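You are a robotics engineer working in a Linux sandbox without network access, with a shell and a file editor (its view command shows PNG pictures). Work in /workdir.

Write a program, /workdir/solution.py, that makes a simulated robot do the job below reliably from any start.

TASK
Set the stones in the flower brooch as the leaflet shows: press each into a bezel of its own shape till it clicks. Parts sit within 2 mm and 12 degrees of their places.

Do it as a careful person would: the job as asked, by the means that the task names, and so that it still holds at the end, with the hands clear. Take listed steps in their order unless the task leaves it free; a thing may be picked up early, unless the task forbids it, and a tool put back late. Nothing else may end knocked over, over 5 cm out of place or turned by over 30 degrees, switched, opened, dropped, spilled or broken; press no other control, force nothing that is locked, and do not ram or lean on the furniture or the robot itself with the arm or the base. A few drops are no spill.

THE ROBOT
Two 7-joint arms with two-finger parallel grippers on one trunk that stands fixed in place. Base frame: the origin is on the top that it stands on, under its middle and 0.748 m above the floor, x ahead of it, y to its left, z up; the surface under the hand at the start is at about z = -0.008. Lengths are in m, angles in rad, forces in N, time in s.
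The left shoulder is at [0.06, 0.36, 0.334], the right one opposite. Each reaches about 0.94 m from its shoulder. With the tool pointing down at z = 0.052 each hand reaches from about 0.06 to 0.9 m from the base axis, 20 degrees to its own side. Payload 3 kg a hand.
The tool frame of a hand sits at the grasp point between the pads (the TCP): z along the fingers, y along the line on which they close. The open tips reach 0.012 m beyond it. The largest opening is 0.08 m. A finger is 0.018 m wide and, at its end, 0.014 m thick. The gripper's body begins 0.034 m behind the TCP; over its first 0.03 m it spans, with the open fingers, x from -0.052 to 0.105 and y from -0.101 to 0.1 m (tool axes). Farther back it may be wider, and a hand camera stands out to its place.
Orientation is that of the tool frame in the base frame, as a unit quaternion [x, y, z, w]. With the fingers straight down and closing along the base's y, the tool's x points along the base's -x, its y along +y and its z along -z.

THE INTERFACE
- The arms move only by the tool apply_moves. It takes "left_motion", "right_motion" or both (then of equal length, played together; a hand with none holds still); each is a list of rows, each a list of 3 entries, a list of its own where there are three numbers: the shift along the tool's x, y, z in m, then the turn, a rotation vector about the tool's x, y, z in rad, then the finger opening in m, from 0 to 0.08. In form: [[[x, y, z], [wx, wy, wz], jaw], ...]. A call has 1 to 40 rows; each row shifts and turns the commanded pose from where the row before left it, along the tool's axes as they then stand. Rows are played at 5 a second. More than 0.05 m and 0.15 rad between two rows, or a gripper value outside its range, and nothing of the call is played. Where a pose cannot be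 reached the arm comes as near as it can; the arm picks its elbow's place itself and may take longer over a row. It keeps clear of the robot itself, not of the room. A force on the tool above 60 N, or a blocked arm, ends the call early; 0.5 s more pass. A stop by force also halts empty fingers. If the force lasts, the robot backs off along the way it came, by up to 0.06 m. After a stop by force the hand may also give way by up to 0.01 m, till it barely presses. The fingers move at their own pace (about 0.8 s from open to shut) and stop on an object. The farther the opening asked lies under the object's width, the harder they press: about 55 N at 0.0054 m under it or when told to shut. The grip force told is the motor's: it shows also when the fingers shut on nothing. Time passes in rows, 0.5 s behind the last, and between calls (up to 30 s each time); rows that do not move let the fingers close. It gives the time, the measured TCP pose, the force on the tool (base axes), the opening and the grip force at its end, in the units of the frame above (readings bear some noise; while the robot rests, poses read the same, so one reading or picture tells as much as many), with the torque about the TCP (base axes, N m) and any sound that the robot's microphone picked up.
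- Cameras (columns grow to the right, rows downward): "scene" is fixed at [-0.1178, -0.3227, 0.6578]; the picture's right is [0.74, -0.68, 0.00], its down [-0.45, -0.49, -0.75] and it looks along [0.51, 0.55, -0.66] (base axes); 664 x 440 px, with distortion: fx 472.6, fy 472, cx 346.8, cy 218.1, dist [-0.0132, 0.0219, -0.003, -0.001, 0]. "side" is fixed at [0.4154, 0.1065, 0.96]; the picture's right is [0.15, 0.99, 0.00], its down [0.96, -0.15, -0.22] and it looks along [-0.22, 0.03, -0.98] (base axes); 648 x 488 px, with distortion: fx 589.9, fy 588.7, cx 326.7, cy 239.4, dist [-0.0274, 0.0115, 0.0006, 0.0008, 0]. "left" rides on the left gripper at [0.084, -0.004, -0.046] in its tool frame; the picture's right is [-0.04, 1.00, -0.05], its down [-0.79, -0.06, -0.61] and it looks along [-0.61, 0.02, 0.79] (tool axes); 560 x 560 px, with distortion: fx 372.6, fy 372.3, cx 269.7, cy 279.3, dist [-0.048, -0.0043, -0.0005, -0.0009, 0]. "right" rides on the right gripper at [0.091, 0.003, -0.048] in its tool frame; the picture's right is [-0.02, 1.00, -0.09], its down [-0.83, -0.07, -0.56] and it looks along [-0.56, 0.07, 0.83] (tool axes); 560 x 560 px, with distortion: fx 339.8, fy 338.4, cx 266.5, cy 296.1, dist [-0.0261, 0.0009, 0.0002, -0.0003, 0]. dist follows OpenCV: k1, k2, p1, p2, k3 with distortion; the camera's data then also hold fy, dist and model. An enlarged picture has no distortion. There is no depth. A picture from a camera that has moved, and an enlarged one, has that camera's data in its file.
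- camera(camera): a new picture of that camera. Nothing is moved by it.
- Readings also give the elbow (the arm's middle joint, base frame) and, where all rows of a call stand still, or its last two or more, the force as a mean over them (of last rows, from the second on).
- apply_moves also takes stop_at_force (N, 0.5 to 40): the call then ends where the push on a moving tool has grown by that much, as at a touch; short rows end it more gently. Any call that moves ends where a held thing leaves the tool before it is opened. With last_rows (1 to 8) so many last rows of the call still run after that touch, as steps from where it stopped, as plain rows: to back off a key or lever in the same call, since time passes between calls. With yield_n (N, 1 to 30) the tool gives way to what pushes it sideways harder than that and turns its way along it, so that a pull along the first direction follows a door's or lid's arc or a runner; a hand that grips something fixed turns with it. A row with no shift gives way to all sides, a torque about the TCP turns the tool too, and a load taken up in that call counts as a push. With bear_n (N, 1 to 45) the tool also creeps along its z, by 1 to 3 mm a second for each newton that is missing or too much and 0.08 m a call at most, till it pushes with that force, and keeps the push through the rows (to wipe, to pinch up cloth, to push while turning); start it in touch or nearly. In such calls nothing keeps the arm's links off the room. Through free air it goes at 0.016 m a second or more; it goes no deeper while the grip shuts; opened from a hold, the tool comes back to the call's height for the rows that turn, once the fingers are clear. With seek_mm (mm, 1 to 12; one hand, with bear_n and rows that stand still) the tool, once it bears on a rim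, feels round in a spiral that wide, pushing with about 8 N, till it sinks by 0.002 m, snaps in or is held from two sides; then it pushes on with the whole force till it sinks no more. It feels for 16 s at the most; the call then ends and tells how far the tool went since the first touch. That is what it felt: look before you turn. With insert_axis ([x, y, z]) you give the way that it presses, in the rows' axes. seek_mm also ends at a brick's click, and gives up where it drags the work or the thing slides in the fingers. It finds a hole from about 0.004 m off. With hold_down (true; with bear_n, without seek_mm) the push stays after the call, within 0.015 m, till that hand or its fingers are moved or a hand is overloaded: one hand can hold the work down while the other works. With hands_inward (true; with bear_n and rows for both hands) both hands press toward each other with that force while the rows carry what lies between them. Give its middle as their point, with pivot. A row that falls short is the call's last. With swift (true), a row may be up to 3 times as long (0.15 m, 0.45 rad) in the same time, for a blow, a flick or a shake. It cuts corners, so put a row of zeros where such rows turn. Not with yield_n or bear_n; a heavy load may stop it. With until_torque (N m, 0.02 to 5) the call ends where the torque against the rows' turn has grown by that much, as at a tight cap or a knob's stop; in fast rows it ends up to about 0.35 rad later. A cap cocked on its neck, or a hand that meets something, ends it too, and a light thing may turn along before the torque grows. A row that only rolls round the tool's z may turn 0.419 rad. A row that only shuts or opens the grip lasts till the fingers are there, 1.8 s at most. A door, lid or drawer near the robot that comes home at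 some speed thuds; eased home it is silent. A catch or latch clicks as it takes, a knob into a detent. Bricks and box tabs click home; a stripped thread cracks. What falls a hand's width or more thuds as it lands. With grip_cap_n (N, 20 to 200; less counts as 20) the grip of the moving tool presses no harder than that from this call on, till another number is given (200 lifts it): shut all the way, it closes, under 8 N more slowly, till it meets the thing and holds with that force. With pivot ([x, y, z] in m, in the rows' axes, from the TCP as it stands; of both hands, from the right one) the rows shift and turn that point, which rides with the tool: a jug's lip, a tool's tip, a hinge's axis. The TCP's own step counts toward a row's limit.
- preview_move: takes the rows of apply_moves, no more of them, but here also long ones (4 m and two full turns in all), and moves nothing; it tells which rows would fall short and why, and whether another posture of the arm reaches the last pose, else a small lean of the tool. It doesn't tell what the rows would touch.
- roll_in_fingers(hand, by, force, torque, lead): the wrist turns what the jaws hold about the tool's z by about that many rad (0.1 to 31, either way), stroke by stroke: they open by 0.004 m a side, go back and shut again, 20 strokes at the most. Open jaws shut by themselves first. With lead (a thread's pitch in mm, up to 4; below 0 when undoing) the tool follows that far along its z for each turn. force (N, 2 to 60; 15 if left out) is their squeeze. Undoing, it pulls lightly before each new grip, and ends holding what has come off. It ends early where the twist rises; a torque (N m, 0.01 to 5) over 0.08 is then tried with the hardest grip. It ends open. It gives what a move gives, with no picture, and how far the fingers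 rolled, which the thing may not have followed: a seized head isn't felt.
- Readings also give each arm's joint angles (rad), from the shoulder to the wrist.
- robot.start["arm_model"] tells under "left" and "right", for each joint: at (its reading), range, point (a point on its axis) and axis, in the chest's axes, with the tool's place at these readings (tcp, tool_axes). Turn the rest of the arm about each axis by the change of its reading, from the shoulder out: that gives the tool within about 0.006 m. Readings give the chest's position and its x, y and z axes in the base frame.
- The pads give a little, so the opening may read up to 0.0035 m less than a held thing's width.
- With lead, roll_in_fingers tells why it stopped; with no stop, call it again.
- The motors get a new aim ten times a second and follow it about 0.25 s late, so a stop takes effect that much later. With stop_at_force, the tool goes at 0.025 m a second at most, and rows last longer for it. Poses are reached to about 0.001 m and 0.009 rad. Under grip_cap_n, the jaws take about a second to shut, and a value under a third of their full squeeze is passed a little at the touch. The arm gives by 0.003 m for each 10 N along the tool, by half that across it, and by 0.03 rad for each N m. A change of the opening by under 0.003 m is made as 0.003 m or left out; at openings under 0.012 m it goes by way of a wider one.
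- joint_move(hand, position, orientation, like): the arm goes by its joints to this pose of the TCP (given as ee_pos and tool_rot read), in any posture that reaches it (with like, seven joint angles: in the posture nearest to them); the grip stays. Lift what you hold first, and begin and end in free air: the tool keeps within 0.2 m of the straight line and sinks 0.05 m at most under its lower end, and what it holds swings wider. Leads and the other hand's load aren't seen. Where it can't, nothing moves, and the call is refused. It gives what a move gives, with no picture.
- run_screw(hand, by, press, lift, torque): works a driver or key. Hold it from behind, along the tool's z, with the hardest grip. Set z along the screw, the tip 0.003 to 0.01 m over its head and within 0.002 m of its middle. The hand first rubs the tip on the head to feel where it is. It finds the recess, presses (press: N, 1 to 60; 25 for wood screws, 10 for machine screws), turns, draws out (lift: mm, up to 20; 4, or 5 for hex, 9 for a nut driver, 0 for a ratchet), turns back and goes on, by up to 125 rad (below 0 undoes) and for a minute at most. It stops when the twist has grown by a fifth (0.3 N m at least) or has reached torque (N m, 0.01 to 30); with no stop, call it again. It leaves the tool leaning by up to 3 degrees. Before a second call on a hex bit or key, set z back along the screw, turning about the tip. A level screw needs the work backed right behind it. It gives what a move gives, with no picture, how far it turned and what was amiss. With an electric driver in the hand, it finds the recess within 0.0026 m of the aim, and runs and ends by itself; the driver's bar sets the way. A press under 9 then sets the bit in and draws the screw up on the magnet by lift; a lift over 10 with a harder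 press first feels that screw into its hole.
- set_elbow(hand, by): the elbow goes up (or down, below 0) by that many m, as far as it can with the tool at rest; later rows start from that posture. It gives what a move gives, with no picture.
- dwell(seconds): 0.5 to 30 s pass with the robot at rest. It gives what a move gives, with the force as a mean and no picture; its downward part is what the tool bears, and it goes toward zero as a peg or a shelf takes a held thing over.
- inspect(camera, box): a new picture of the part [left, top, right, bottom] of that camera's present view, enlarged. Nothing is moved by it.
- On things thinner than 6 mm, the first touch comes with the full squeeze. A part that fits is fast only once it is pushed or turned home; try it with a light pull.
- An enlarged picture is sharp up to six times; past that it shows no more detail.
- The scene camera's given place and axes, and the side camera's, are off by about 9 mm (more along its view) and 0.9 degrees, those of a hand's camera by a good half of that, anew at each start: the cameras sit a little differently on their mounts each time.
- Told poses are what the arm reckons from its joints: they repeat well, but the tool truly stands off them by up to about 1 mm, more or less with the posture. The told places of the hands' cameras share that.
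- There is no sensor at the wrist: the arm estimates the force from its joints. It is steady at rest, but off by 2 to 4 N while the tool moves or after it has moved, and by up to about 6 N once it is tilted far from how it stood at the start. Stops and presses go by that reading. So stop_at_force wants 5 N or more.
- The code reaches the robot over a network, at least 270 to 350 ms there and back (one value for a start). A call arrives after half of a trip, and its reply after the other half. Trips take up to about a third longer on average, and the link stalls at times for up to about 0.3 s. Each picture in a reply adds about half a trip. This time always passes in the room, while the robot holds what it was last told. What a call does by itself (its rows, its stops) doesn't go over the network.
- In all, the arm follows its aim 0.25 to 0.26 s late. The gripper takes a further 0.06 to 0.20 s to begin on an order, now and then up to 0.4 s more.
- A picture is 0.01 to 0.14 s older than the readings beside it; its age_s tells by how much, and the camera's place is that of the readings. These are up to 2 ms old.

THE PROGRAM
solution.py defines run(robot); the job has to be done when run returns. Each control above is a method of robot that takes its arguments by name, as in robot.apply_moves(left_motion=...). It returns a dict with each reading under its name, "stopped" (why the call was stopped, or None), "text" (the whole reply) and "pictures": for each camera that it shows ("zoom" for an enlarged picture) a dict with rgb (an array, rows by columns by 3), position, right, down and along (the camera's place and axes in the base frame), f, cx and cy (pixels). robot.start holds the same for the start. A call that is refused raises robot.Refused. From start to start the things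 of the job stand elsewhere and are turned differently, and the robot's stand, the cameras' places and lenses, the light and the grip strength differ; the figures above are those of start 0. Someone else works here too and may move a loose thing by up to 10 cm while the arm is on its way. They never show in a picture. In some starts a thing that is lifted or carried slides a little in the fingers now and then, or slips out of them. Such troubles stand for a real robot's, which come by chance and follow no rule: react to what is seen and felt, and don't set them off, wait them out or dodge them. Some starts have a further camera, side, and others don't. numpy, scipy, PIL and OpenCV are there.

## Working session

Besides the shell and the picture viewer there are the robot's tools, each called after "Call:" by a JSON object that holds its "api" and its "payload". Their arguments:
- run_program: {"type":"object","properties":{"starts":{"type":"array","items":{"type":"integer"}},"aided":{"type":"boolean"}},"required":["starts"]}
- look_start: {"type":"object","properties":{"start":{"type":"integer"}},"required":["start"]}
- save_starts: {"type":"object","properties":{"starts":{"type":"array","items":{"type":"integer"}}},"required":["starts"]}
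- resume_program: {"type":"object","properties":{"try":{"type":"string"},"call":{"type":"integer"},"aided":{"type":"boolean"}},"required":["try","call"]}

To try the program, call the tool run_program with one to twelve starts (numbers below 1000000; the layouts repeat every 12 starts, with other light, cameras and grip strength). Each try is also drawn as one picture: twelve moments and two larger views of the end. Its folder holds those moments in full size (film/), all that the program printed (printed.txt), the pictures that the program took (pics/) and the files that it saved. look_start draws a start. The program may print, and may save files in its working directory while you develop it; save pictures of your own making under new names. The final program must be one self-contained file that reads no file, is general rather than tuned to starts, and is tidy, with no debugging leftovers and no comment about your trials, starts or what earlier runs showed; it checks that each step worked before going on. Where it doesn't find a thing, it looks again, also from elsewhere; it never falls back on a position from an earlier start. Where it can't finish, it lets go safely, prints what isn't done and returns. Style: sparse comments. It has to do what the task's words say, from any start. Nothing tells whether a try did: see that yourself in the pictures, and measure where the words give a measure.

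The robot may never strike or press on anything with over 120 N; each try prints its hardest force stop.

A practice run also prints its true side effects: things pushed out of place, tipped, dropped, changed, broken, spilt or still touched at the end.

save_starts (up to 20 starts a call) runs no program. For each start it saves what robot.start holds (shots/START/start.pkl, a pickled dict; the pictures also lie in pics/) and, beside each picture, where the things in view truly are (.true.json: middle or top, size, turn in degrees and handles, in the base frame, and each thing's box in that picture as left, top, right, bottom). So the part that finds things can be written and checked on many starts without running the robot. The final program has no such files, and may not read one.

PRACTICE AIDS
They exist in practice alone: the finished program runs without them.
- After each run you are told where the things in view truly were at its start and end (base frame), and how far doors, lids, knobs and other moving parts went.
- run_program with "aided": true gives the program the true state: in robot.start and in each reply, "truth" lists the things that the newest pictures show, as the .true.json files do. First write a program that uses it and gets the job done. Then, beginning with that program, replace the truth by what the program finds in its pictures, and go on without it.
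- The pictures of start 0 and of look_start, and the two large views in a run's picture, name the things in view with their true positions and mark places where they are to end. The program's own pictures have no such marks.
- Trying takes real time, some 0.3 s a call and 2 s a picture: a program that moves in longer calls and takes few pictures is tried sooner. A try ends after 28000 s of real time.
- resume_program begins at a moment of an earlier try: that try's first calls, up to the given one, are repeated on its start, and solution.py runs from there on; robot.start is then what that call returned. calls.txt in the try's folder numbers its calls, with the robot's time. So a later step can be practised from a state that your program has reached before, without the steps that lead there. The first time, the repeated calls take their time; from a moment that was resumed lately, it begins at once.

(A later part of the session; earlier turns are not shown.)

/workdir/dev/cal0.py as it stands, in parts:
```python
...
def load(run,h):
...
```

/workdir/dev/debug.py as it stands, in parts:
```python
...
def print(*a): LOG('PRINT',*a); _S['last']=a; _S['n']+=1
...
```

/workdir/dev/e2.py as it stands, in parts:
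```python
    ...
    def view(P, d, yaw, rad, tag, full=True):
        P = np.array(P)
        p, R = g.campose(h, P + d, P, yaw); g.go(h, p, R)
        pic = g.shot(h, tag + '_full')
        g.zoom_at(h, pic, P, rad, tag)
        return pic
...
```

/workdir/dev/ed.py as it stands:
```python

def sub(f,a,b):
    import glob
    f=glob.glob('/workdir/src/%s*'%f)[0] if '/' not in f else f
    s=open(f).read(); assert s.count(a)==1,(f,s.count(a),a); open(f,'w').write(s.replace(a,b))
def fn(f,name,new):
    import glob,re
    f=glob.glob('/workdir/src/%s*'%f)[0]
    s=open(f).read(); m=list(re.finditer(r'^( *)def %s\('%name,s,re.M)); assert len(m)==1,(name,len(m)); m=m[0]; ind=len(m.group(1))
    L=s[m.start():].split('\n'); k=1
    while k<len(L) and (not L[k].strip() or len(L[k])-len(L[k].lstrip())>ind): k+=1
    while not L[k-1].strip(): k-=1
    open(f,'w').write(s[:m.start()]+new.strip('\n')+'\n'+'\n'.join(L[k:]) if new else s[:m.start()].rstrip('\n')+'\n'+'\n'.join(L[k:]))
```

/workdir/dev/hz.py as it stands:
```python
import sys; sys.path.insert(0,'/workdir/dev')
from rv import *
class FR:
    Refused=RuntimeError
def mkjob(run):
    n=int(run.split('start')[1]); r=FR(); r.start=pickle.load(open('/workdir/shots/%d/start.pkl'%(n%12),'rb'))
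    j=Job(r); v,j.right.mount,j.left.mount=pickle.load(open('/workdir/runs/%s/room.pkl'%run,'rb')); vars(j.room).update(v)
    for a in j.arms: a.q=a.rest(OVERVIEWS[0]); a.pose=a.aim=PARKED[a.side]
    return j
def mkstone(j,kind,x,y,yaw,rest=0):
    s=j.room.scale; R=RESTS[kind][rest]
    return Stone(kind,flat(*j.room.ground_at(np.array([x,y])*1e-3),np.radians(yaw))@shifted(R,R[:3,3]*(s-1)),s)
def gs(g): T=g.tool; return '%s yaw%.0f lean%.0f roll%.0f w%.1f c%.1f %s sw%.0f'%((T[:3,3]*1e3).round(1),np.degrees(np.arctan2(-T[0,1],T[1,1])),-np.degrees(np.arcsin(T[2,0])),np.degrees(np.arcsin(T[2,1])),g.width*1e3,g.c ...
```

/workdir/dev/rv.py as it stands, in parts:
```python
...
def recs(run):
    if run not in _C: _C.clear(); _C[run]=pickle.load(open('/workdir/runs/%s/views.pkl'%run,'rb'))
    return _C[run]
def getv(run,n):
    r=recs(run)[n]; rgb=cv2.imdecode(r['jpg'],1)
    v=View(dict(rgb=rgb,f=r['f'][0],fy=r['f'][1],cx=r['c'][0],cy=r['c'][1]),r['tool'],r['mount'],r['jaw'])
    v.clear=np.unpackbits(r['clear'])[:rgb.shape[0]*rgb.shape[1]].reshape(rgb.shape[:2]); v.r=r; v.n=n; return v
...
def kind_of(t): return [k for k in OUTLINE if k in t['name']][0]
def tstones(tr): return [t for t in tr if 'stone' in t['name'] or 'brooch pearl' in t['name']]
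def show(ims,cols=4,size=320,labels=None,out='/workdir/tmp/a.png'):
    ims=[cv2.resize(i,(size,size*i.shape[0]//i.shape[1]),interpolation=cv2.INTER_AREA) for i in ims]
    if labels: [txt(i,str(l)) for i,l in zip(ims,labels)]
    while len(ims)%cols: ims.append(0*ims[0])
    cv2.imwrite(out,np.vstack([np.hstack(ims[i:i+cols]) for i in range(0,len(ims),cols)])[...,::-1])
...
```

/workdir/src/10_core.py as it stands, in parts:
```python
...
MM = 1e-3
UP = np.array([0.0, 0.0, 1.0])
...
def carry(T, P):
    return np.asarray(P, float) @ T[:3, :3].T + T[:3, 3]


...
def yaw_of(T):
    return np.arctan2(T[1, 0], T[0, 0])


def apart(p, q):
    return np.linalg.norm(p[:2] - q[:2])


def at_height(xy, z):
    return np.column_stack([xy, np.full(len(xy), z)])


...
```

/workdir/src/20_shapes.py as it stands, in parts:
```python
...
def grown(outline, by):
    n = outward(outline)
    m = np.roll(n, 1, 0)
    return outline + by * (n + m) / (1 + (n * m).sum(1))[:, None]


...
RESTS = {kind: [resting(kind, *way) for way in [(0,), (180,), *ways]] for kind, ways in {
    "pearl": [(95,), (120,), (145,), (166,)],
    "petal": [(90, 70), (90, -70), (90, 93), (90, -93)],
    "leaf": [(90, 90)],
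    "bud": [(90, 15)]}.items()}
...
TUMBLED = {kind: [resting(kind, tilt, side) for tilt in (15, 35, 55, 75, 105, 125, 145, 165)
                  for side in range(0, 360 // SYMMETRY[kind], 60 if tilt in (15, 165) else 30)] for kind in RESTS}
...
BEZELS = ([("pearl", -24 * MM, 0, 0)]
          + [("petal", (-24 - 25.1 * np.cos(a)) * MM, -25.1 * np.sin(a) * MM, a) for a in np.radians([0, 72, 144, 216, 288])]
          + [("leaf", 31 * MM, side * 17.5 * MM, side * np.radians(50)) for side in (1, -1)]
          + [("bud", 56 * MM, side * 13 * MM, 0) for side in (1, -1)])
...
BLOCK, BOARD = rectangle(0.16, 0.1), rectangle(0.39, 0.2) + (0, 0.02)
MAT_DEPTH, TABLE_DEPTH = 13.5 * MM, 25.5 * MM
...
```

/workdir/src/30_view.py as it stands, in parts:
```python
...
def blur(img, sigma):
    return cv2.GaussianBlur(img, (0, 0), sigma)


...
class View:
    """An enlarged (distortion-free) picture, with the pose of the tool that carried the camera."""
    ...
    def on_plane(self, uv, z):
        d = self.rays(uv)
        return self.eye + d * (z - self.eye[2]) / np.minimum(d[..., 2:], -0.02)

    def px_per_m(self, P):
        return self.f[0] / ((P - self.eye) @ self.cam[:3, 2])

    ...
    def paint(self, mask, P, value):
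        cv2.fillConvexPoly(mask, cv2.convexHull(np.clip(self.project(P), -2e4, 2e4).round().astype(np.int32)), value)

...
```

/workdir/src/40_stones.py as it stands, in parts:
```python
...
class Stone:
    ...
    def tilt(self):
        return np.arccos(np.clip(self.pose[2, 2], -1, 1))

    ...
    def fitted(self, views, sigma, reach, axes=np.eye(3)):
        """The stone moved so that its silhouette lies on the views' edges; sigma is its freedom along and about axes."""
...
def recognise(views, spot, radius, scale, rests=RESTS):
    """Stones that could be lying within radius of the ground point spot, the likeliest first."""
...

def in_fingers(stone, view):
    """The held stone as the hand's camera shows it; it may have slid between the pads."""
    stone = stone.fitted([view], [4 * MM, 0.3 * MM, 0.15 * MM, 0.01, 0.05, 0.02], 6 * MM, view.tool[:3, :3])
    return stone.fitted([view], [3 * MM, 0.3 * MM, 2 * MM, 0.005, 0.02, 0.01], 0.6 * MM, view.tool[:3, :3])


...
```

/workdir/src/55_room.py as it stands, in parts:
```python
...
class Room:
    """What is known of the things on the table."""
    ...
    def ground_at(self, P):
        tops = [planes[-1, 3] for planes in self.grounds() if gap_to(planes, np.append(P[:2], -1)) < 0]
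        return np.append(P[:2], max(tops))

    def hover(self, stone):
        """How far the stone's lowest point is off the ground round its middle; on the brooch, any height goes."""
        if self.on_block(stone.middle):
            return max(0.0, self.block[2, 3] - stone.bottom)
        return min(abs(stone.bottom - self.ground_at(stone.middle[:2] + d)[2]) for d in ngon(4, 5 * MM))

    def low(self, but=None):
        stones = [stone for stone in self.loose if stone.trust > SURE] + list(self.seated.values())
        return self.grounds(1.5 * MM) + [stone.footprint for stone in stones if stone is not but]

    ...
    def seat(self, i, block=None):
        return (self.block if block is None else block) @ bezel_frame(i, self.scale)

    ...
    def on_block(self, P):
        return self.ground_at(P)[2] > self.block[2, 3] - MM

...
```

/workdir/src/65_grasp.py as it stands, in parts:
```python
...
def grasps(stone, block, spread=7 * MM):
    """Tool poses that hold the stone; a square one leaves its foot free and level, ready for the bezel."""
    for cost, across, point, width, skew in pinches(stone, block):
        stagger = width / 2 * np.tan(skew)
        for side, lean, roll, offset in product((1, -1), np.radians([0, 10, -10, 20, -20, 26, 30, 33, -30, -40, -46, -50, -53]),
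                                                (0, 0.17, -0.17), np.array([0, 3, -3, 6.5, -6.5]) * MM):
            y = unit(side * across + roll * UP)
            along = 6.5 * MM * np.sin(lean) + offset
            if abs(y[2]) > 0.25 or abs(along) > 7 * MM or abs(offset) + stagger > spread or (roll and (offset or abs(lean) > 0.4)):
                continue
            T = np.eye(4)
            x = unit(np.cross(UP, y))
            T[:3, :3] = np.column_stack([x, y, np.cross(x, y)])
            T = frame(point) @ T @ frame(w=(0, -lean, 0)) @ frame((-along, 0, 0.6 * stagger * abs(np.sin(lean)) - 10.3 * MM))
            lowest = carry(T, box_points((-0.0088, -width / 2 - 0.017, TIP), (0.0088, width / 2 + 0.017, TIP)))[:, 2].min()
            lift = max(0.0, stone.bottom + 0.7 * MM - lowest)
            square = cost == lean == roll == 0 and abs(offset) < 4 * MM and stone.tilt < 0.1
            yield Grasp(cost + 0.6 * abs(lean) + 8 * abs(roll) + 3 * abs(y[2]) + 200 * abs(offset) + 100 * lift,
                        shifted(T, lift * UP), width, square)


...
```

View /workdir/tmp/a.png

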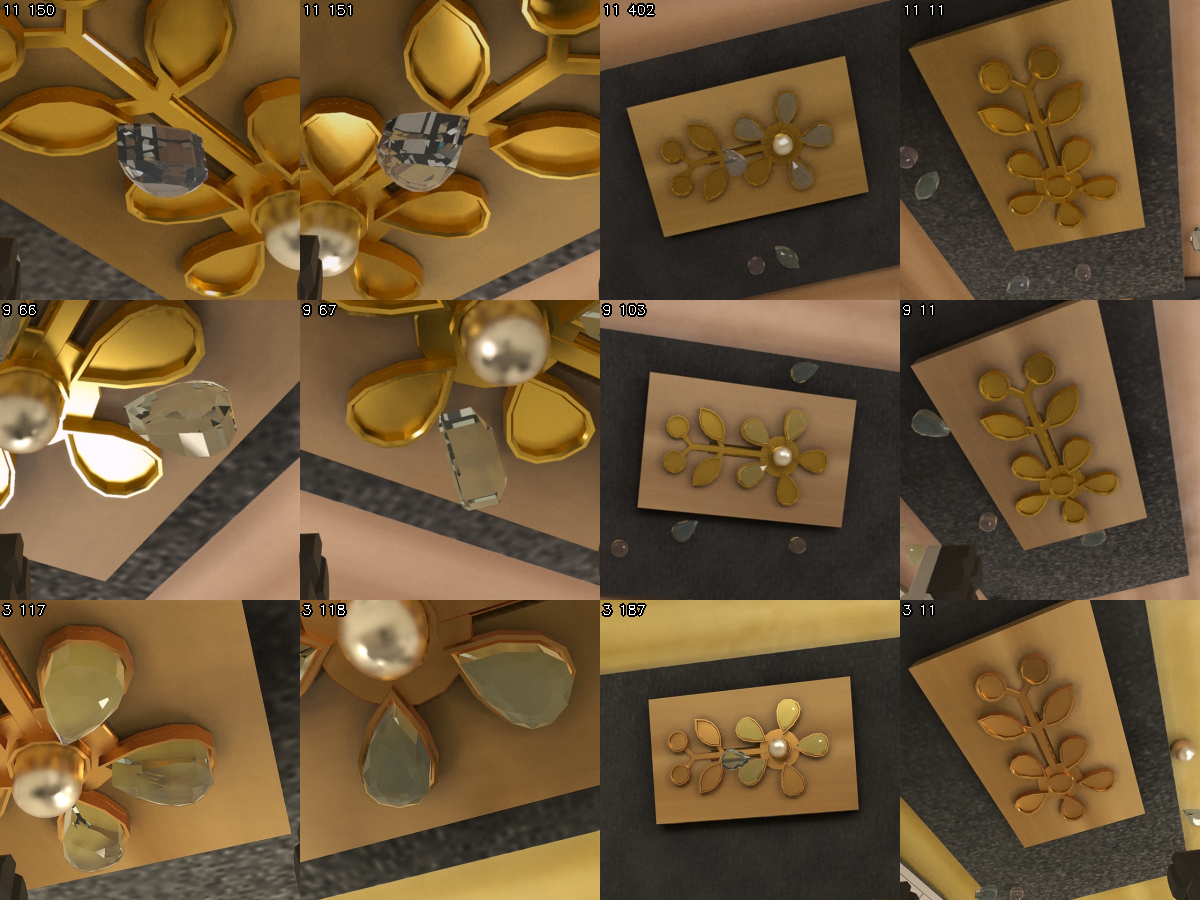

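```bash
cd /workdir && cat > tmp/mk.py <<'E'
exec(open('dev/hz.py').read())
out=[]
for d in sorted(glob.glob('runs/%s_*'%sys.argv[1])):
    run=d[5:]; R=recs(run); seen=[]; neg=0
    for i in range(len(R)-1):
        r=R[i]
        if r['by']=='examine' and R[i+1]['by']=='examine' and np.allclose(r['point'],R[i+1]['point']):
            room=Room(); room.block=r['block']; room.scale=r['scale']; room.table=room.block[2,3]-TABLE_DEPTH*room.scale
            if not room.on_block(r['point']): continue
            seats=[room.seat(k)[:3,3] for k in r['seated']]
            T=[t for t in tstones(r['truth']) if apart(np.array(t['centre']),r['point'])<.02 and all(apart(np.array(t['centre']),s)>.004 for s in seats)]
            key=T and tuple(T[0]['centre'])
            if T and seen.count(key)>=2 or (not T and neg>=3): continue
            seen.append(key); neg+=not T
            out.append((run,i,[dict(rgb=getv(run,k).rgb,clear=getv(run,k).clear,**{a:R[k][a] for a in('f','c','tool','mount','jaw')}) for k in(i,i+1)],r['point'],r['block'],r['scale'],r['seated'],T and T[0]))
pickle.dump(out,open('tmp/onblock.pkl','wb')); print(len(out))
E
python tmp/mk.py 020
cat > tmp/t.py <<'E'
exec(open('dev/hz.py').read())
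def mkv(d):
    v=View(dict(rgb=d['rgb'],f=d['f'][0],fy=d['f'][1],cx=d['c'][0],cy=d['c'][1]),d['tool'],d['mount'],d['jaw']); v.clear=d['clear'].copy(); return v
D=pickle.load(open('tmp/onblock.pkl','rb'))
def tint(v):
    t=np.log(v.img+8); v.img=(100*(t-t.mean(2,keepdims=True))*np.float32([1,2,.6])).astype(np.float32); return v
if __name__=='__main__':
  ims=[]
  for run,i,vs,P,block,s,seated,T in D:
    if T and len(ims)<24: v=mkv(vs[0]); ims+=[v.rgb,np.clip(128+2*tint(v).img,0,255).astype(np.uint8)]
  show(ims,6,200)
E
python tmp/t.py
```

```text
25
```

View /workdir/tmp/a.png

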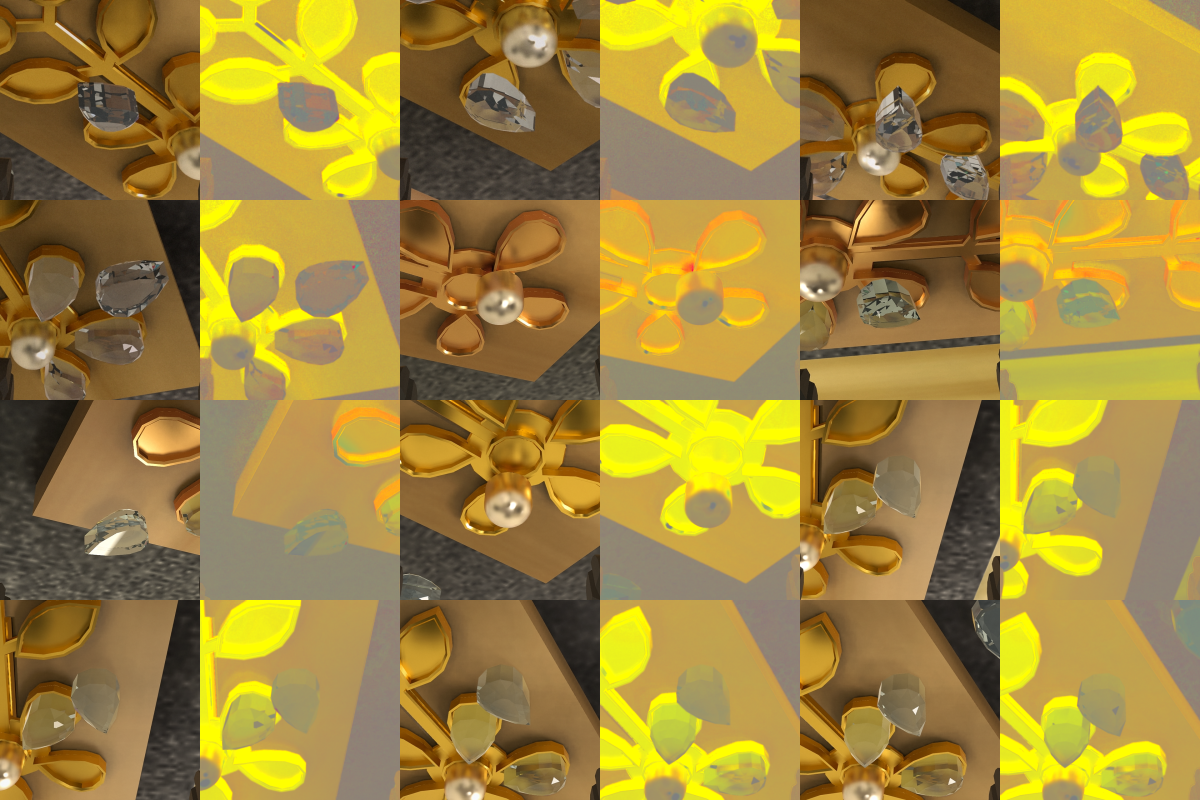

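```bash
cd /workdir && cp tmp/t.py tmp/ob.py && cat > tmp/t.py <<'E'
exec(open('tmp/ob.py').read().split('if __name')[0])
def tint(v):
    t=np.log(v.img+8); v.img=(t@np.float32([[200,-200,0],[30,30,-60],[LUM]*3]).T); return v
LUM=float(sys.argv[1])
for run,i,vs,P,block,s,seated,T in D:
    room=Room(); room.block=block; room.scale=s
    kind=kind_of(T) if T else 'petal'; V=[mkv(d) for d in vs]
    if LUM>=0: V=[tint(v) for v in V]
    ss=[Stone(BEZELS[k][0],room.seat(k),s) for k in seated]
    ok=lambda g: all(np.linalg.norm(o.middle-g.middle)>.008 for o in ss)
    t=time.time()
    G=[g for g in recognise(V,P-.0045*UP,.017,s,{kind:RESTS[kind]+TUMBLED[kind]}) if ok(g)]; q0=max([g.quality for g in G],default=0); t=time.time()-t
    for k in range(3): G=[g.fitted(V,[MM,MM,MM,.2,.2,.2],1.2*MM) for g in G]
    g=max(G,key=lambda g:g.quality,default=None)
    print(run[9:],i,kind[:3],'%.2f'%q0,g and '%.2f y%.0f t%.0f'%(g.quality,np.degrees(yaw_of(g.pose)),np.degrees(g.tilt)),T and 'T %.0f %.0f e%.0f'%(T['yaw'],T['tilt'],apart(g.middle,np.array(T['centre']))*1e3 if g else 99))
E
export OMP_NUM_THREADS=1; python tmp/t.py -1 > tmp/o1 & python tmp/t.py 2 > tmp/o2; wait; paste tmp/o1 tmp/o2 | column -t -s$'\t'
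```

```text
bash: column: command not found
```

```bash
cd /workdir && cut -d' ' -f4- tmp/o2 | paste -d'|' tmp/o1 -
```

```text
11 56 pet 0.36 0.42 y134 t9 []|0.34 0.41 y134 t6 []
11 150 pet 0.37 0.60 y-76 t18 T -74 18 e1|0.38 0.61 y-73 t18 T -74 18 e1
11 204 pet 0.67 0.75 y115 t11 T 115 11 e1|0.58 0.65 y115 t11 T 115 11 e1
11 207 pet 0.85 0.83 y48 t1 T 48 0 e2|0.71 0.71 y48 t1 T 48 0 e1
11 256 pet 0.76 0.77 y-152 t1 T -152 180 e0|0.74 0.75 y-152 t0 T -152 180 e0
11 378 pet 0.22 0.34 y131 t12 []|0.25 0.34 y139 t9 []
11 380 pet 0.00 None []|0.00 None []
3 48 pea 0.96 0.96 y46 t0 T -47 0 e0|0.81 0.81 y38 t1 T -47 0 e0
3 67 pet 0.84 0.83 y-135 t11 T -135 12 e1|0.83 0.85 y-135 t12 T -135 12 e1
3 105 pet 0.60 0.76 y41 t180 T 41 180 e2|0.58 0.63 y39 t176 T 41 180 e2
3 117 pet 0.00 None []|0.00 None []
4 44 pea 0.86 0.86 y41 t0 T -134 0 e1|0.78 0.78 y44 t1 T -134 0 e1
4 55 pet 0.41 0.43 y136 t2 []|0.41 0.41 y132 t5 []
4 68 pet 0.87 0.90 y113 t1 T 113 0 e2|0.94 0.94 y113 t0 T 113 0 e2
4 71 pet 0.96 0.96 y99 t0 T 100 0 e2|0.97 0.97 y99 t0 T 100 0 e2
4 82 pet 0.95 0.95 y93 t1 T 93 0 e1|0.94 0.95 y93 t1 T 93 0 e1
4 88 pet 0.00 None []|0.00 None []
4 90 pet 0.88 0.87 y74 t0 T 74 0 e2|0.91 0.90 y74 t0 T 74 0 e2
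4 153 pet 0.82 0.82 y152 t0 T 152 0 e2|0.80 0.80 y152 t1 T 152 0 e1
4 203 pet 0.22 0.30 y-7 t88 []|0.18 0.30 y-98 t90 []
4 285 pet 0.96 0.95 y12 t0 T 12 0 e2|0.88 0.87 y11 t1 T 12 0 e2
4 385 pet 0.72 0.74 y-139 t91 T -139 90 e1|0.68 0.65 y-139 t91 T -139 90 e1
9 44 pea 0.94 0.94 y-0 t0 T 168 0 e1|0.70 0.71 y-6 t1 T 168 0 e1
9 66 pet 0.41 0.39 y57 t76 T 39 90 e20|0.38 0.39 y-20 t1 T 39 90 e21
9 142 pet 0.48 0.93 y-151 t0 T -151 0 e1|0.80 0.93 y-151 t1 T -151 0 e1
```

```bash
cd /workdir && python - <<'E'
exec(open('dev/ed.py').read())
sub('65',"""            square = cost ==""","""            if lift * np.cos(lean) + abs(roll) * width / 2 > 2 * MM:
                continue
            square = cost ==""")
sub('55',"    def low(self",'''    def admits(self, stone):
        """Whether a loose stone can lie like this: not sunk into the block, nor in a seated one."""
        return (not (self.on_block(stone.middle) and self.hover(stone) > 2 * MM)
                and all(np.linalg.norm(other.middle - stone.middle) > 8 * MM for other in self.seated.values()))

    def low(self''')
sub('40',"def in_fingers(",'''def identify(views, spot, kind, room):
    """The stone that two close views show near spot, or None. Failing a good fit, the kind sought is tried at any tilt."""
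    def best():
        return max(filter(room.admits, guesses), default=None,
                   key=lambda stone: stone.merit - min(0.2, 0.05 * (room.hover(stone) / MM) ** 2))

    guesses = recognise(views, spot, 0.017, room.scale)
    if not best() or best().quality < 0.72:
        for stone in guesses[:6] + recognise(views, spot, 0.017, room.scale, {kind: TUMBLED[kind]}):
            for _ in range(3):
                stone = stone.fitted(views, [MM, MM, MM, 0.2, 0.2, 0.2], 1.2 * MM)
            stone.quality -= 0.05
            guesses.append(stone)
    return best()


def in_fingers(''')
open('src/40_stones.py','a').write('''

def palest_spot(view, room):
    """The spot on the block, apart from the seated stones, that looks least like wood or gold."""
    top = np.zeros_like(view.clear)
    view.paint(top, carry(room.block, at_height(grown(BLOCK, -2 * MM), 0) * room.scale), 1)
    for stone in room.seated.values():
        view.paint(top, stone.middle + 1.25 * (stone.corners - stone.middle), 0)
    pale = np.log(view.img + 10) @ np.float32([-1, 0.85, 0.15])
    pale = np.clip(pale - np.median(pale[top > 0]), 0, 0.2) * top * view.clear
    _, strength, _, uv = cv2.minMaxLoc(blur(pale, 4 * MM * view.px_per_m(room.block[:3, 3])))
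    return strength, room.ground_at(view.on_plane(uv, room.block[2, 3] + 8 * MM))
''')
E
cat > tmp/t.py <<'E'
exec(open('dev/hz.py').read())
for d in sorted(glob.glob('runs/020_*')+glob.glob('runs/019_*')):
    run=d[5:]; R=recs(run)
    for i,r in enumerate(R):
        if r['by']=='survey' and np.allclose(r['point'],r['block'][:3,3]):
            room=Room(); room.block=R[i+1]['block']; room.scale=s=r['scale']; room.table=room.block[2,3]-TABLE_DEPTH*s
            room.seated={k:Stone(BEZELS[k][0],room.seat(k),s) for k in r['seated']}
            st,P=palest_spot(getv(run,i),room)
            T=[np.array(t['centre']) for t in tstones(r['truth']) if room.on_block(np.array(t['centre'])) and all(apart(np.array(t['centre']),o.middle)>.005 for o in room.seated.values())]
            print(run[9:],i,'%.3f'%st,[round(apart(P,t)*1e3) for t in T],end='; ')
E
python tmp/t.py
```

```text
10 13 0.051 []; 10 66 0.048 []; 10 95 0.036 []; 11 13 0.056 []; 18 13 0.068 []; 18 92 0.054 []; 3 13 0.066 []; 5 13 0.059 []; 5 88 0.053 []; 7 13 0.057 []; 11 13 0.055 []; 11 68 0.192 []; 11 217 0.177 [3]; 11 270 0.177 [4]; 11 302 0.174 [29]; 11 402 0.183 [3]; 3 13 0.066 []; 3 119 0.181 [3]; 3 187 0.177 [2]; 4 13 0.058 []; 4 98 0.109 [3]; 4 161 0.109 [3]; 4 209 0.113 [3]; 4 311 0.135 [5]; 9 13 0.051 []; 9 103 0.045 []; 
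```

```bash
cd /workdir && wc -l src/*.py && cat src/70_job.py
```

```text
   96 src/10_core.py
   71 src/20_shapes.py
  159 src/30_view.py
  150 src/40_stones.py
  132 src/45_scene.py
   96 src/50_kin.py
  144 src/55_room.py
  269 src/60_arm.py
   91 src/65_grasp.py
  408 src/70_job.py
 1616 total


# ---------------------------------------------------------------- the job

OVERVIEWS = np.array([(0.3, 0.14, 0.55), (0.3, -0.05, 0.55), (0.28, 0.3, 0.45), (0.35, -0.25, 0.55)])
SURVEY_EYES = np.array([(0, -0.08, 0.5), (0.06, 0.08, 0.45), (-0.08, 0, 0.45), (0.05, -0.2, 0.45)])


class Job:
    def __init__(self, robot):
        self.room = Room()
        self.right, self.left = self.arms = [Arm(robot, side, self.room) for side in ("right", "left")]
        self.right.other, self.left.other = self.left, self.right
        self.holder = self.held = self.grasp = None
        self.ready, self.surveys, self.letdowns = False, 0, []
        self.dice = np.random.default_rng(0)

    # -- getting to know the place

    def prepare(self):
        room, right, left = self.room, self.right, self.left
        for arm in self.arms:
            arm.slide(shifted(arm.aim, max(0, 0.38 - arm.aim[2, 3]) * UP), 0.04)
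        for arm in (left, right):
            arm.park(OVERVIEWS[0])
            arm.mount = arm.told
            fingers = arm.look_at_fingers()
            arm.mount, _, _, share = fit_mount(fingers, [], arm.told)
            if share < 0.4:
                raise Setback("a hand camera could not be calibrated")
        block, scale = self.find_block(0.02)
        views = [right.look(block[:3, 3], 0.11)]
        block = facing(views[0], block, scale)
        _, room.block, room.scale, _ = fit_mount(fingers, views, right.told, block, scale, right.mount)
        ahead = self.look_ahead()
        self.note_surroundings(ahead)
        for side in (1, -1):
            right.point_camera(carry(block, (side * 0.11, -0.03, 0.17)), block[:3, 3], yaw_of(block) + np.pi / 2 + side * 1.3)
            views.append(right.look(block[:3, 3], 0.1))
        right.mount, room.block, room.scale, share = fit_mount(fingers, views, right.told, room.block, room.scale, right.mount)
        if share < 0.6:
            raise Setback("the brooch's block could not be measured")
        room.table = room.block[2, 3] - TABLE_DEPTH * room.scale
        for view in ahead:
            view.cam = view.tool @ right.mount
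        self.note_surroundings(ahead)
        self.ready = True

    def find_block(self, z):
        self.right.grip(0.08)
        for eye in OVERVIEWS:
            self.right.point_camera(eye, eye * (1, 1, 0) + (0.07, 0, 0))
            found = spot_block(self.right.look(), z)
            if found:
                return found
        raise Setback("the brooch is not in sight")

    def look_ahead(self):
        views = []
        for y in self.room.block[1, 3] + np.array([-0.3, -0.14, 0.03]):
            self.right.point_camera(np.array([0.3, y, 0.52]), np.array([0.5, y, 0]))
            views.append(self.right.look())
        return views

    def note_surroundings(self, views):
        points = np.vstack([stereo_points(views[i - 1], view) for i, view in enumerate(views)])
        self.room.note_leaflets(find_leaflets(points, self.room.table))
        self.room.note_other_kit(views[:1])

    def track_block(self, view, reach):
        """The block's pose as the view shows it, or None where it isn't near its last place."""
        room = self.room
        for stone in room.seated.values():
            view.hide(stone.corners)
        x, share = fit_edges([view], lambda T, _: BLOCK_EDGES,
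                             lambda x, _: scaled(inv(view.cam) @ room.block @ frame(x[:3], x[3:]), room.scale),
                             [5 * MM, 5 * MM, 0.7 * MM, 0.002, 0.002, 0.05],
                             [max(21, reach * view.px_per_m(room.block[:3, 3])), 14, 8, 5, 3, 2])
        if share < 0.5:
            return None
        seen = room.block @ frame(x[:3], x[3:])
        room.move_block(flat(*seen[:2, 3], room.block[2, 3], yaw_of(seen)))
        return seen

    def survey(self):
        """Looks the table over for loose stones, each time from another place."""
        room, arm = self.room, self.right
        thorough = self.surveys > 0
        centre = carry(room.block, (0, 0.02, 0)) * (1, 1, 0)
        eye = centre + SURVEY_EYES[self.surveys % len(SURVEY_EYES)]
        self.surveys += 1
        arm.rise()
        arm.grip(0.08)
        arm.point_camera(eye, centre + (0.05, 0, 0))
        if self.track_block(arm.look(room.block[:3, 3], 0.12), 0.02) is None:
            block, _ = self.find_block(room.block[2, 3])
            room.move_block(block @ flat(0, 0, 0, np.pi * (block[:3, 0] @ room.block[:3, 0] < 0)))
            self.note_surroundings(self.look_ahead())
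            raise Setback("the board has moved")
        spots = []
        for x, y in product((-0.22, -0.03, 0.16), (-0.315, -0.105, 0.105, 0.315) if thorough else (-0.21, 0, 0.21)):
            view = arm.look(centre + (x, y, 0), 0.125)
            spots += [(strength, self.ground_seen(view, uv)) for strength, uv in specks(view, room.table) if view.sees(uv, 12)]
        earlier, room.loose, visited = room.loose, [], []
        for strength, spot in sorted(spots, key=lambda pair: -pair[0]):
            if strength < (0.12 if thorough else 0.2) or len(visited) > 60 or min(map(room.surplus, OUTLINE)) >= 0 + thorough:
                break
            known = visited + [stone.middle for stone in room.loose + list(room.seated.values())]
            if self.may_hold_stone(spot, view.eye, thorough) and all(apart(spot, p) > 0.012 for p in known):
                visited.append(spot)
                stone = recognise([arm.look(spot, 0.03)], spot, 0.011, room.scale)[0]
                stone.tries = max([old.tries for old in earlier if apart(old.middle, stone.middle) < 0.011], default=0)
                trust = min(stone.merit, SURE - 0.01) if room.on_block(spot) else stone.merit
                room.note_stone(stone, trust - 0.15 * sum(apart(stone.middle, p) < 0.011 for p in self.letdowns))

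    def ground_seen(self, view, uv):
        """The ground under a stone that shows at the pixel uv."""
        room = self.room
        for z in (room.block[2, 3], room.block[2, 3] - MAT_DEPTH * room.scale, room.table):
            spot = room.ground_at(view.on_plane(uv, z + 5 * MM))
            if spot[2] > z - MM:
                return spot

    def may_hold_stone(self, spot, eye, thorough):
        room = self.room
        ray = spot + np.outer((0.01, 0.04, 0.08, 0.14, 0.2), unit(eye - spot))
        return ((thorough or not room.on_block(spot)) and spot[0] > -0.1
                and gap_to_any(room.tall + room.other_kit, np.vstack([ray, spot - MM * UP])).min() > 0
                and gap_to_balls(self.left.balls(self.left.q), ray).min() > -0.01)

    # -- one stone

    def viewpoint(self, stone, views):
        """An arm and a tool pose for a close, unhindered look, from another side than the views so far."""
        solids, level = self.room.low(but=stone), self.room.level
        best = (np.inf, None, None)
        stands = ((0, 0, 0), (0.05, 0, 1.0), (-0.06, 0.03, 1.0), (0.06, 0.08, 2.0), (-0.13, 0.08, 2.5))
        for arm, (ahead, lift, cost), yaw in product(self.arms, stands, np.radians(np.arange(0, 360, 30))):
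            T = flat(*stone.middle[:2], level + lift, yaw + stone.tries) @ DOWN @ flat(-ahead, 0, 0)
            sight = unit((T @ arm.mount)[:3, 3] - stone.middle)
            cost += 2 * (arm is self.left) + self.dice.uniform(0, 0.5 * stone.tries)
            cost += 3 * (gap_to_any(solids, stone.corners[::3, None] + np.outer((0.008, 0.014, 0.024), sight)).min() < -MM)
            if cost + 0.5 < best[0] and all(sight @ unit(view.eye - stone.middle) < 0.77 for view in views):
                best = min(best, (cost + arm.reach(T)[0], arm, T), key=lambda option: option[0])
        if best[0] == np.inf:
            raise Setback("no place to look at a stone from")
        return best[1:]

    def examine(self, stone, kind):
        """Finds the stone's kind and pose from two close views; for the kind sought, any tilt is tried."""
        room, views = self.room, []
        try:
            for _ in range(2):
                arm, T = self.viewpoint(stone, views)
                arm.travel(T)
                arm.grip(0.05)
                views.append(arm.look(stone.middle, 0.032))
        except Setback:
            stone.tries += 1
            raise
        room.loose.remove(stone)
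        spot, guesses = np.append(stone.middle[:2], stone.bottom), []
        for rests in (RESTS, {kind: TUMBLED[kind]}):
            guesses += [guess for guess in recognise(views, spot, 0.017, room.scale, rests)
                        if all(np.linalg.norm(other.middle - guess.middle) > 8 * MM for other in room.seated.values())]
            seen = max(guesses, key=lambda guess: guess.merit - min(0.2, 0.05 * (room.hover(guess) / MM) ** 2), default=None)
            if seen and seen.quality > 0.72:
                break
        if not seen or seen.quality < (0.62 if room.on_block(seen.middle) else 0.5):
            self.letdowns.append(stone.middle)
            raise Setback("no stone lies where one was expected")
        seen.tries = stone.tries
        room.note_stone(seen, CHECKED)
        return seen

    def choose_grasp(self, stone, due):
        """An arm and a grasp: one that can go straight to the bezel, or else the best for laying the stone down anew."""
        solids, block = self.room.low(but=stone), self.room.block

        def cheapest(choices, onward):
            best = (np.inf, None, None)
            options = [(cost + 2 * (arm is self.left) + self.dice.uniform(0, 0.3 * stone.tries), arm, grasp)
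                       for (cost, grasp), arm in product(choices, self.arms)]
            for cost, arm, grasp in sorted(options, key=lambda option: option[0]):
                if cost + 0.7 < best[0] and arm.fits(grasp.tool, grasp.jaws, solids):
                    cost += arm.reach(grasp.tool)[0]
                    if cost + 0.3 < best[0]:
                        best = min(best, (cost + onward(arm, grasp), arm, grasp), key=lambda option: option[0])
            return best

        def seating(arm, grasp):
            return min([way[0] for way in seatings(self.room, arm, stone.within(inv(grasp.tool)), grasp.width)], default=np.inf)

        best = cheapest([(grasp.cost, grasp) for grasp in grasps(stone, block) if grasp.square and due], seating)
        if best[0] >= 10 + 3 * stone.tries:
            for spread, lift, sweeps in LAST_RESORTS:
                rated = [(grasp.cost + landings(self.right, stone.within(inv(grasp.tool)))[0][0], grasp)
                         for grasp in grasps(stone, block, spread * MM)]
                best = cheapest([(cost + 0.05 * abs(sweep), grasp.aside(sweep * MM, lift * MM))
                                 for (cost, grasp), sweep in product(rated, sweeps)], lambda arm, grasp: 0)
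                if best[0] < np.inf:
                    break
        return best[1:]

    def pick(self, arm, stone, grasp):
        arm.travel(grasp.tool)
        arm.grip(grasp.jaws[0])
        arm.nudge(shifted(grasp.tool, NEAR))
        seen = stone.fitted([arm.look(stone.middle, 0.028)], [3 * MM, 3 * MM, 0.3 * MM, 0.01, 0.01, 0.05], 4 * MM)
        T = grasp.tool
        if seen.quality > 0.4:
            T = shifted(T, (seen.middle - stone.middle) * (1, 1, 0))
        elif stone.tries < 2:
            raise Setback("the stone is no longer under the hand")
        arm.slide(shifted(T, arm.aim[:3, 3] - arm.pose[:3, 3]), 4 * MM, stop_at_force=8)
        if np.linalg.norm(arm.pose[:3, 3] - T[:3, 3]) > 2 * MM:
            raise Setback("the fingers did not get round the stone")
        arm.grip(0)
        if not 6 * MM < arm.width < grasp.width + 2 * MM:
            arm.grip(grasp.width + PLAY)
            raise Setback("the fingers did not close on the stone")
        if abs(arm.width - grasp.width + 1.5 * MM) > 2.5 * MM:
            grasp = grasp._replace(square=False)
        self.room.loose.remove(stone)
        short = (T[:3, 3] - arm.pose[:3, 3]) @ T[:3, :3] * (1, 0, 1) + (0, grasp.sweep, 0)
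        self.holder, self.held, self.grasp = arm, stone.within(frame(short) @ inv(grasp.tool)), grasp
        self.held.tries = stone.tries
        arm.rise()
        self.check_hold()

    def check_hold(self):
        if self.holder.width < 5 * MM:
            self.let_go(0)
            raise Setback("the stone slipped out of the fingers")

    def let_go(self, jaw):
        """Opens to jaw and counts the stone as lying below."""
        arm, stone = self.holder, self.held.within(self.holder.pose)
        stone = stone.moved((self.room.ground_at(stone.middle)[2] - stone.bottom) * UP)
        stone.tries = self.held.tries
        self.room.note_stone(stone, CHECKED)
        self.holder = self.held = None
        arm.grip(jaw)

    def free_spots(self):
        """Places on the mat where a stone can be taken from all sides, the best first."""
        room, s = self.room, self.room.scale
        spots = carry(room.block, box_points((-0.175, -0.06, -MAT_DEPTH), (0.175, 0.1, -MAT_DEPTH), 0.015, 0) * s)
        space = np.minimum(gap_to_any([planes for planes in room.low() if planes[-1, 3] > spots[0, 2] + MM], spots), 0.05)
        inset = np.minimum(-gap_to(prism(room.block, BOARD * s, 1), spots), 0.04)
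        headroom = np.minimum(gap_to_any(room.leaflets, spots + 0.06 * UP), 0.13)
        right, left = (np.linalg.norm((spots - arm.chain.shoulder)[:, :2], axis=1) for arm in self.arms)
        merit = 3 * space + 2 * inset + headroom - np.maximum(right, 0.62) + np.minimum(left, 0.3)
        chosen = []
        for spot in spots[np.argsort(-merit)]:
            if all(np.linalg.norm(spot - other) > 0.03 for other in chosen):
                chosen.append(spot)
        return chosen[:12]

    def lay_down(self):
        """Lays the held stone on a free spot, turned as far upright as the hand can."""
        arm, solids = self.holder, self.room.low()
        best = (np.inf, None)
        for (cost, T), (rank, spot) in product(landings(arm, self.held), enumerate(self.free_spots())):
            for yaw in np.radians(np.arange(0, 360, 20)):
                place = flat(*spot, yaw) @ T
                if cost + 0.3 * rank + 0.7 < best[0] and arm.fits(place, (self.grasp.width + 2 * PLAY,), solids):
                    best = min(best, (cost + 0.3 * rank + arm.reach(place)[0], place), key=lambda option: option[0])
        self.set_down(self.grasp.tool if best[0] == np.inf else best[1])

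    def set_down(self, T):
        arm = self.holder
        arm.travel(T)
        arm.nudge(shifted(T, NEAR))
        self.check_hold()
        arm.slide(shifted(T, arm.aim[:3, 3] - arm.pose[:3, 3]), 3 * MM, stop_at_force=6)
        self.let_go(self.grasp.width + PLAY)
        arm.rise()

    def press(self):
        """Brings the held stone over a bezel, lines it up by sight and presses it home."""
        room, arm, held = self.room, self.holder, self.held
        ways = seatings(room, arm, held, self.grasp.width)
        if not ways:
            raise Setback("no bezel is in reach")
        _, i, turn = ways[0]
        T = room.seat(i) @ turn @ inv(held.pose)
        arm.travel(T)
        for attempt in range(4):
            self.check_hold()
            arm.nudge(shifted(T, 0.013 * UP))
            T = self.line_up(i, turn)
            if self.push_home(T, attempt):
                break
        else:
            raise Setback("the stone did not click into its bezel")
        self.holder = self.held = None
        room.seated[i] = Stone(held.kind, room.seat(i) @ turn, room.scale)
        self.surveys = 0
        arm.grip(self.grasp.width + 4 * MM)
        arm.rise()

    def line_up(self, i, turn):
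        """The tool pose that puts the held stone, as it now sits in the fingers, into bezel i."""
        arm = self.holder
        expected = self.held.within(arm.pose)
        wide, close = arm.look(), arm.look(expected.middle, 0.022)
        self.check_hold()
        expected = self.held.within(close.tool)
        stone = in_fingers(expected, close)
        wide.hide(stone.corners)
        block = self.track_block(wide, 6 * MM)
        if block is None:
            raise Setback("the brooch is not where it was")
        slid = np.linalg.norm(stone.middle - expected.middle)
        if stone.quality < 0.55 - 0.1 * self.held.tries or stone.tilt > 0.14 or slid > 2.8 * MM:
            raise Setback("the stone has shifted in the fingers")
        seat = self.room.seat(i, block) @ turn
        twist = wrap(yaw_of(seat) - yaw_of(stone.pose))
        return flat(*seat[:3, 3], twist * (abs(twist) > 0.02)) @ frame(-stone.pose[:3, 3]) @ shifted(arm.aim, close.tool[:3, 3] - arm.aim[:3, 3])

    def push_home(self, T, attempt):
        """Presses ever harder till the stone clicks. Without a click, a light pull tells whether it is fast."""
        arm = self.holder
        arm.clicked = False
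        over = shifted(T, 5 * MM * UP) @ flat((0, 1.2, -1.2, 0)[attempt] * MM, 0, 0)
        for _ in range(2):
            if np.linalg.norm(arm.pose[:3, 3] - over[:3, 3]) > 0.4 * MM:
                arm.slide(shifted(over, arm.aim[:3, 3] - arm.pose[:3, 3]), 3 * MM, stop_at_force=10)
        arm.slide(shifted(arm.aim, -0.012 * UP), 0.8 * MM, stop_at_force=6)
        touch = shifted(arm.aim, (arm.pose[2, 3] - arm.aim[2, 3]) * UP)
        # For each newton the arm yields upward and a little away from its shoulder.
        give = 0.42 * MM * (UP + 0.27 * unit((T[:3, 3] - arm.chain.shoulder) * (1, 1, 0)))
        for force in (12, 20, 28, 37, 47):
            if arm.clicked or not arm.slide(shifted(touch, -force * give), 1.5 * MM) or apart(arm.pose[:3, 3], T[:3, 3]) > 3.5 * MM:
                break
        arm.slide(shifted(arm.aim, arm.pose[:3, 3] - arm.aim[:3, 3]), 4 * MM)
        return arm.clicked or not arm.slide(shifted(arm.aim, 8 * MM * UP), MM, stop_at_force=8)

    # -- all of them

    def candidate(self, kind):
        """The most promising stone of this kind; failing that, after a fresh survey, anything that could be one."""
        room = self.room
        stones = [stone for stone in room.loose if stone.kind == kind and stone.trust > SURE]
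        if not stones and self.surveys:
            stones = [stone for stone in room.loose if stone.tries < 2 and stone.trust < CHECKED
                      and (stone.trust <= SURE or room.surplus(stone.kind) > 0)]
        return max(stones, key=lambda stone: stone.trust + 0.1 * (stone.kind == kind) - 0.1 * stone.tries, default=None)

    def advance(self, kind):
        """Takes one step toward setting a stone of this kind."""
        room = self.room
        if not self.ready:
            return self.prepare()
        if self.held:
            self.check_hold()
            return self.lay_down()
        stone = self.candidate(kind)
        if not stone:
            return self.survey()
        stone = self.examine(stone, kind)
        if stone.kind != kind:
            return
        arm, grasp = self.choose_grasp(stone, True)
        stone.tries += 1
        neighbours = [other for other in room.loose if other.trust > SURE and 0 < apart(other.middle, stone.middle) < 0.045]
        if not grasp and neighbours:
            stone = min(neighbours, key=lambda other: apart(other.middle, stone.middle) + other.tries)
            stone = self.examine(stone, stone.kind)
            arm, grasp = self.choose_grasp(stone, False)
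            stone.tries += 1
        if not grasp:
            raise Setback("the stone can't be taken where it lies")
        self.pick(arm, stone, grasp)
        if grasp.square:
            self.press()

    def work(self):
        for kind, *_ in BEZELS:
            count = len(self.room.seated)
            for _ in range(30):
                try:
                    self.advance(kind)
                except Setback as setback:
                    print(f"{kind}: {setback}")
                if len(self.room.seated) > count:
                    break
            else:
                return

    def finish(self):
        for arm in self.arms:
            try:
                if arm is self.holder:
                    arm.slide(shifted(arm.aim, (self.room.table - arm.aim[2, 3]) * UP), 3 * MM, stop_at_force=6)
                    self.let_go(self.grasp.width + PLAY)
                arm.park(OVERVIEWS[0])
            except Setback as setback:
                print(f"{arm.side} arm not parked: {setback}")
        missing = [bezel[0] for i, bezel in enumerate(BEZELS) if i not in self.room.seated]
        print("not set: " + ", ".join(missing) if missing else "all stones are set")


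def run(robot):
    job = Job(robot)
    job.work()
    job.finish()
```

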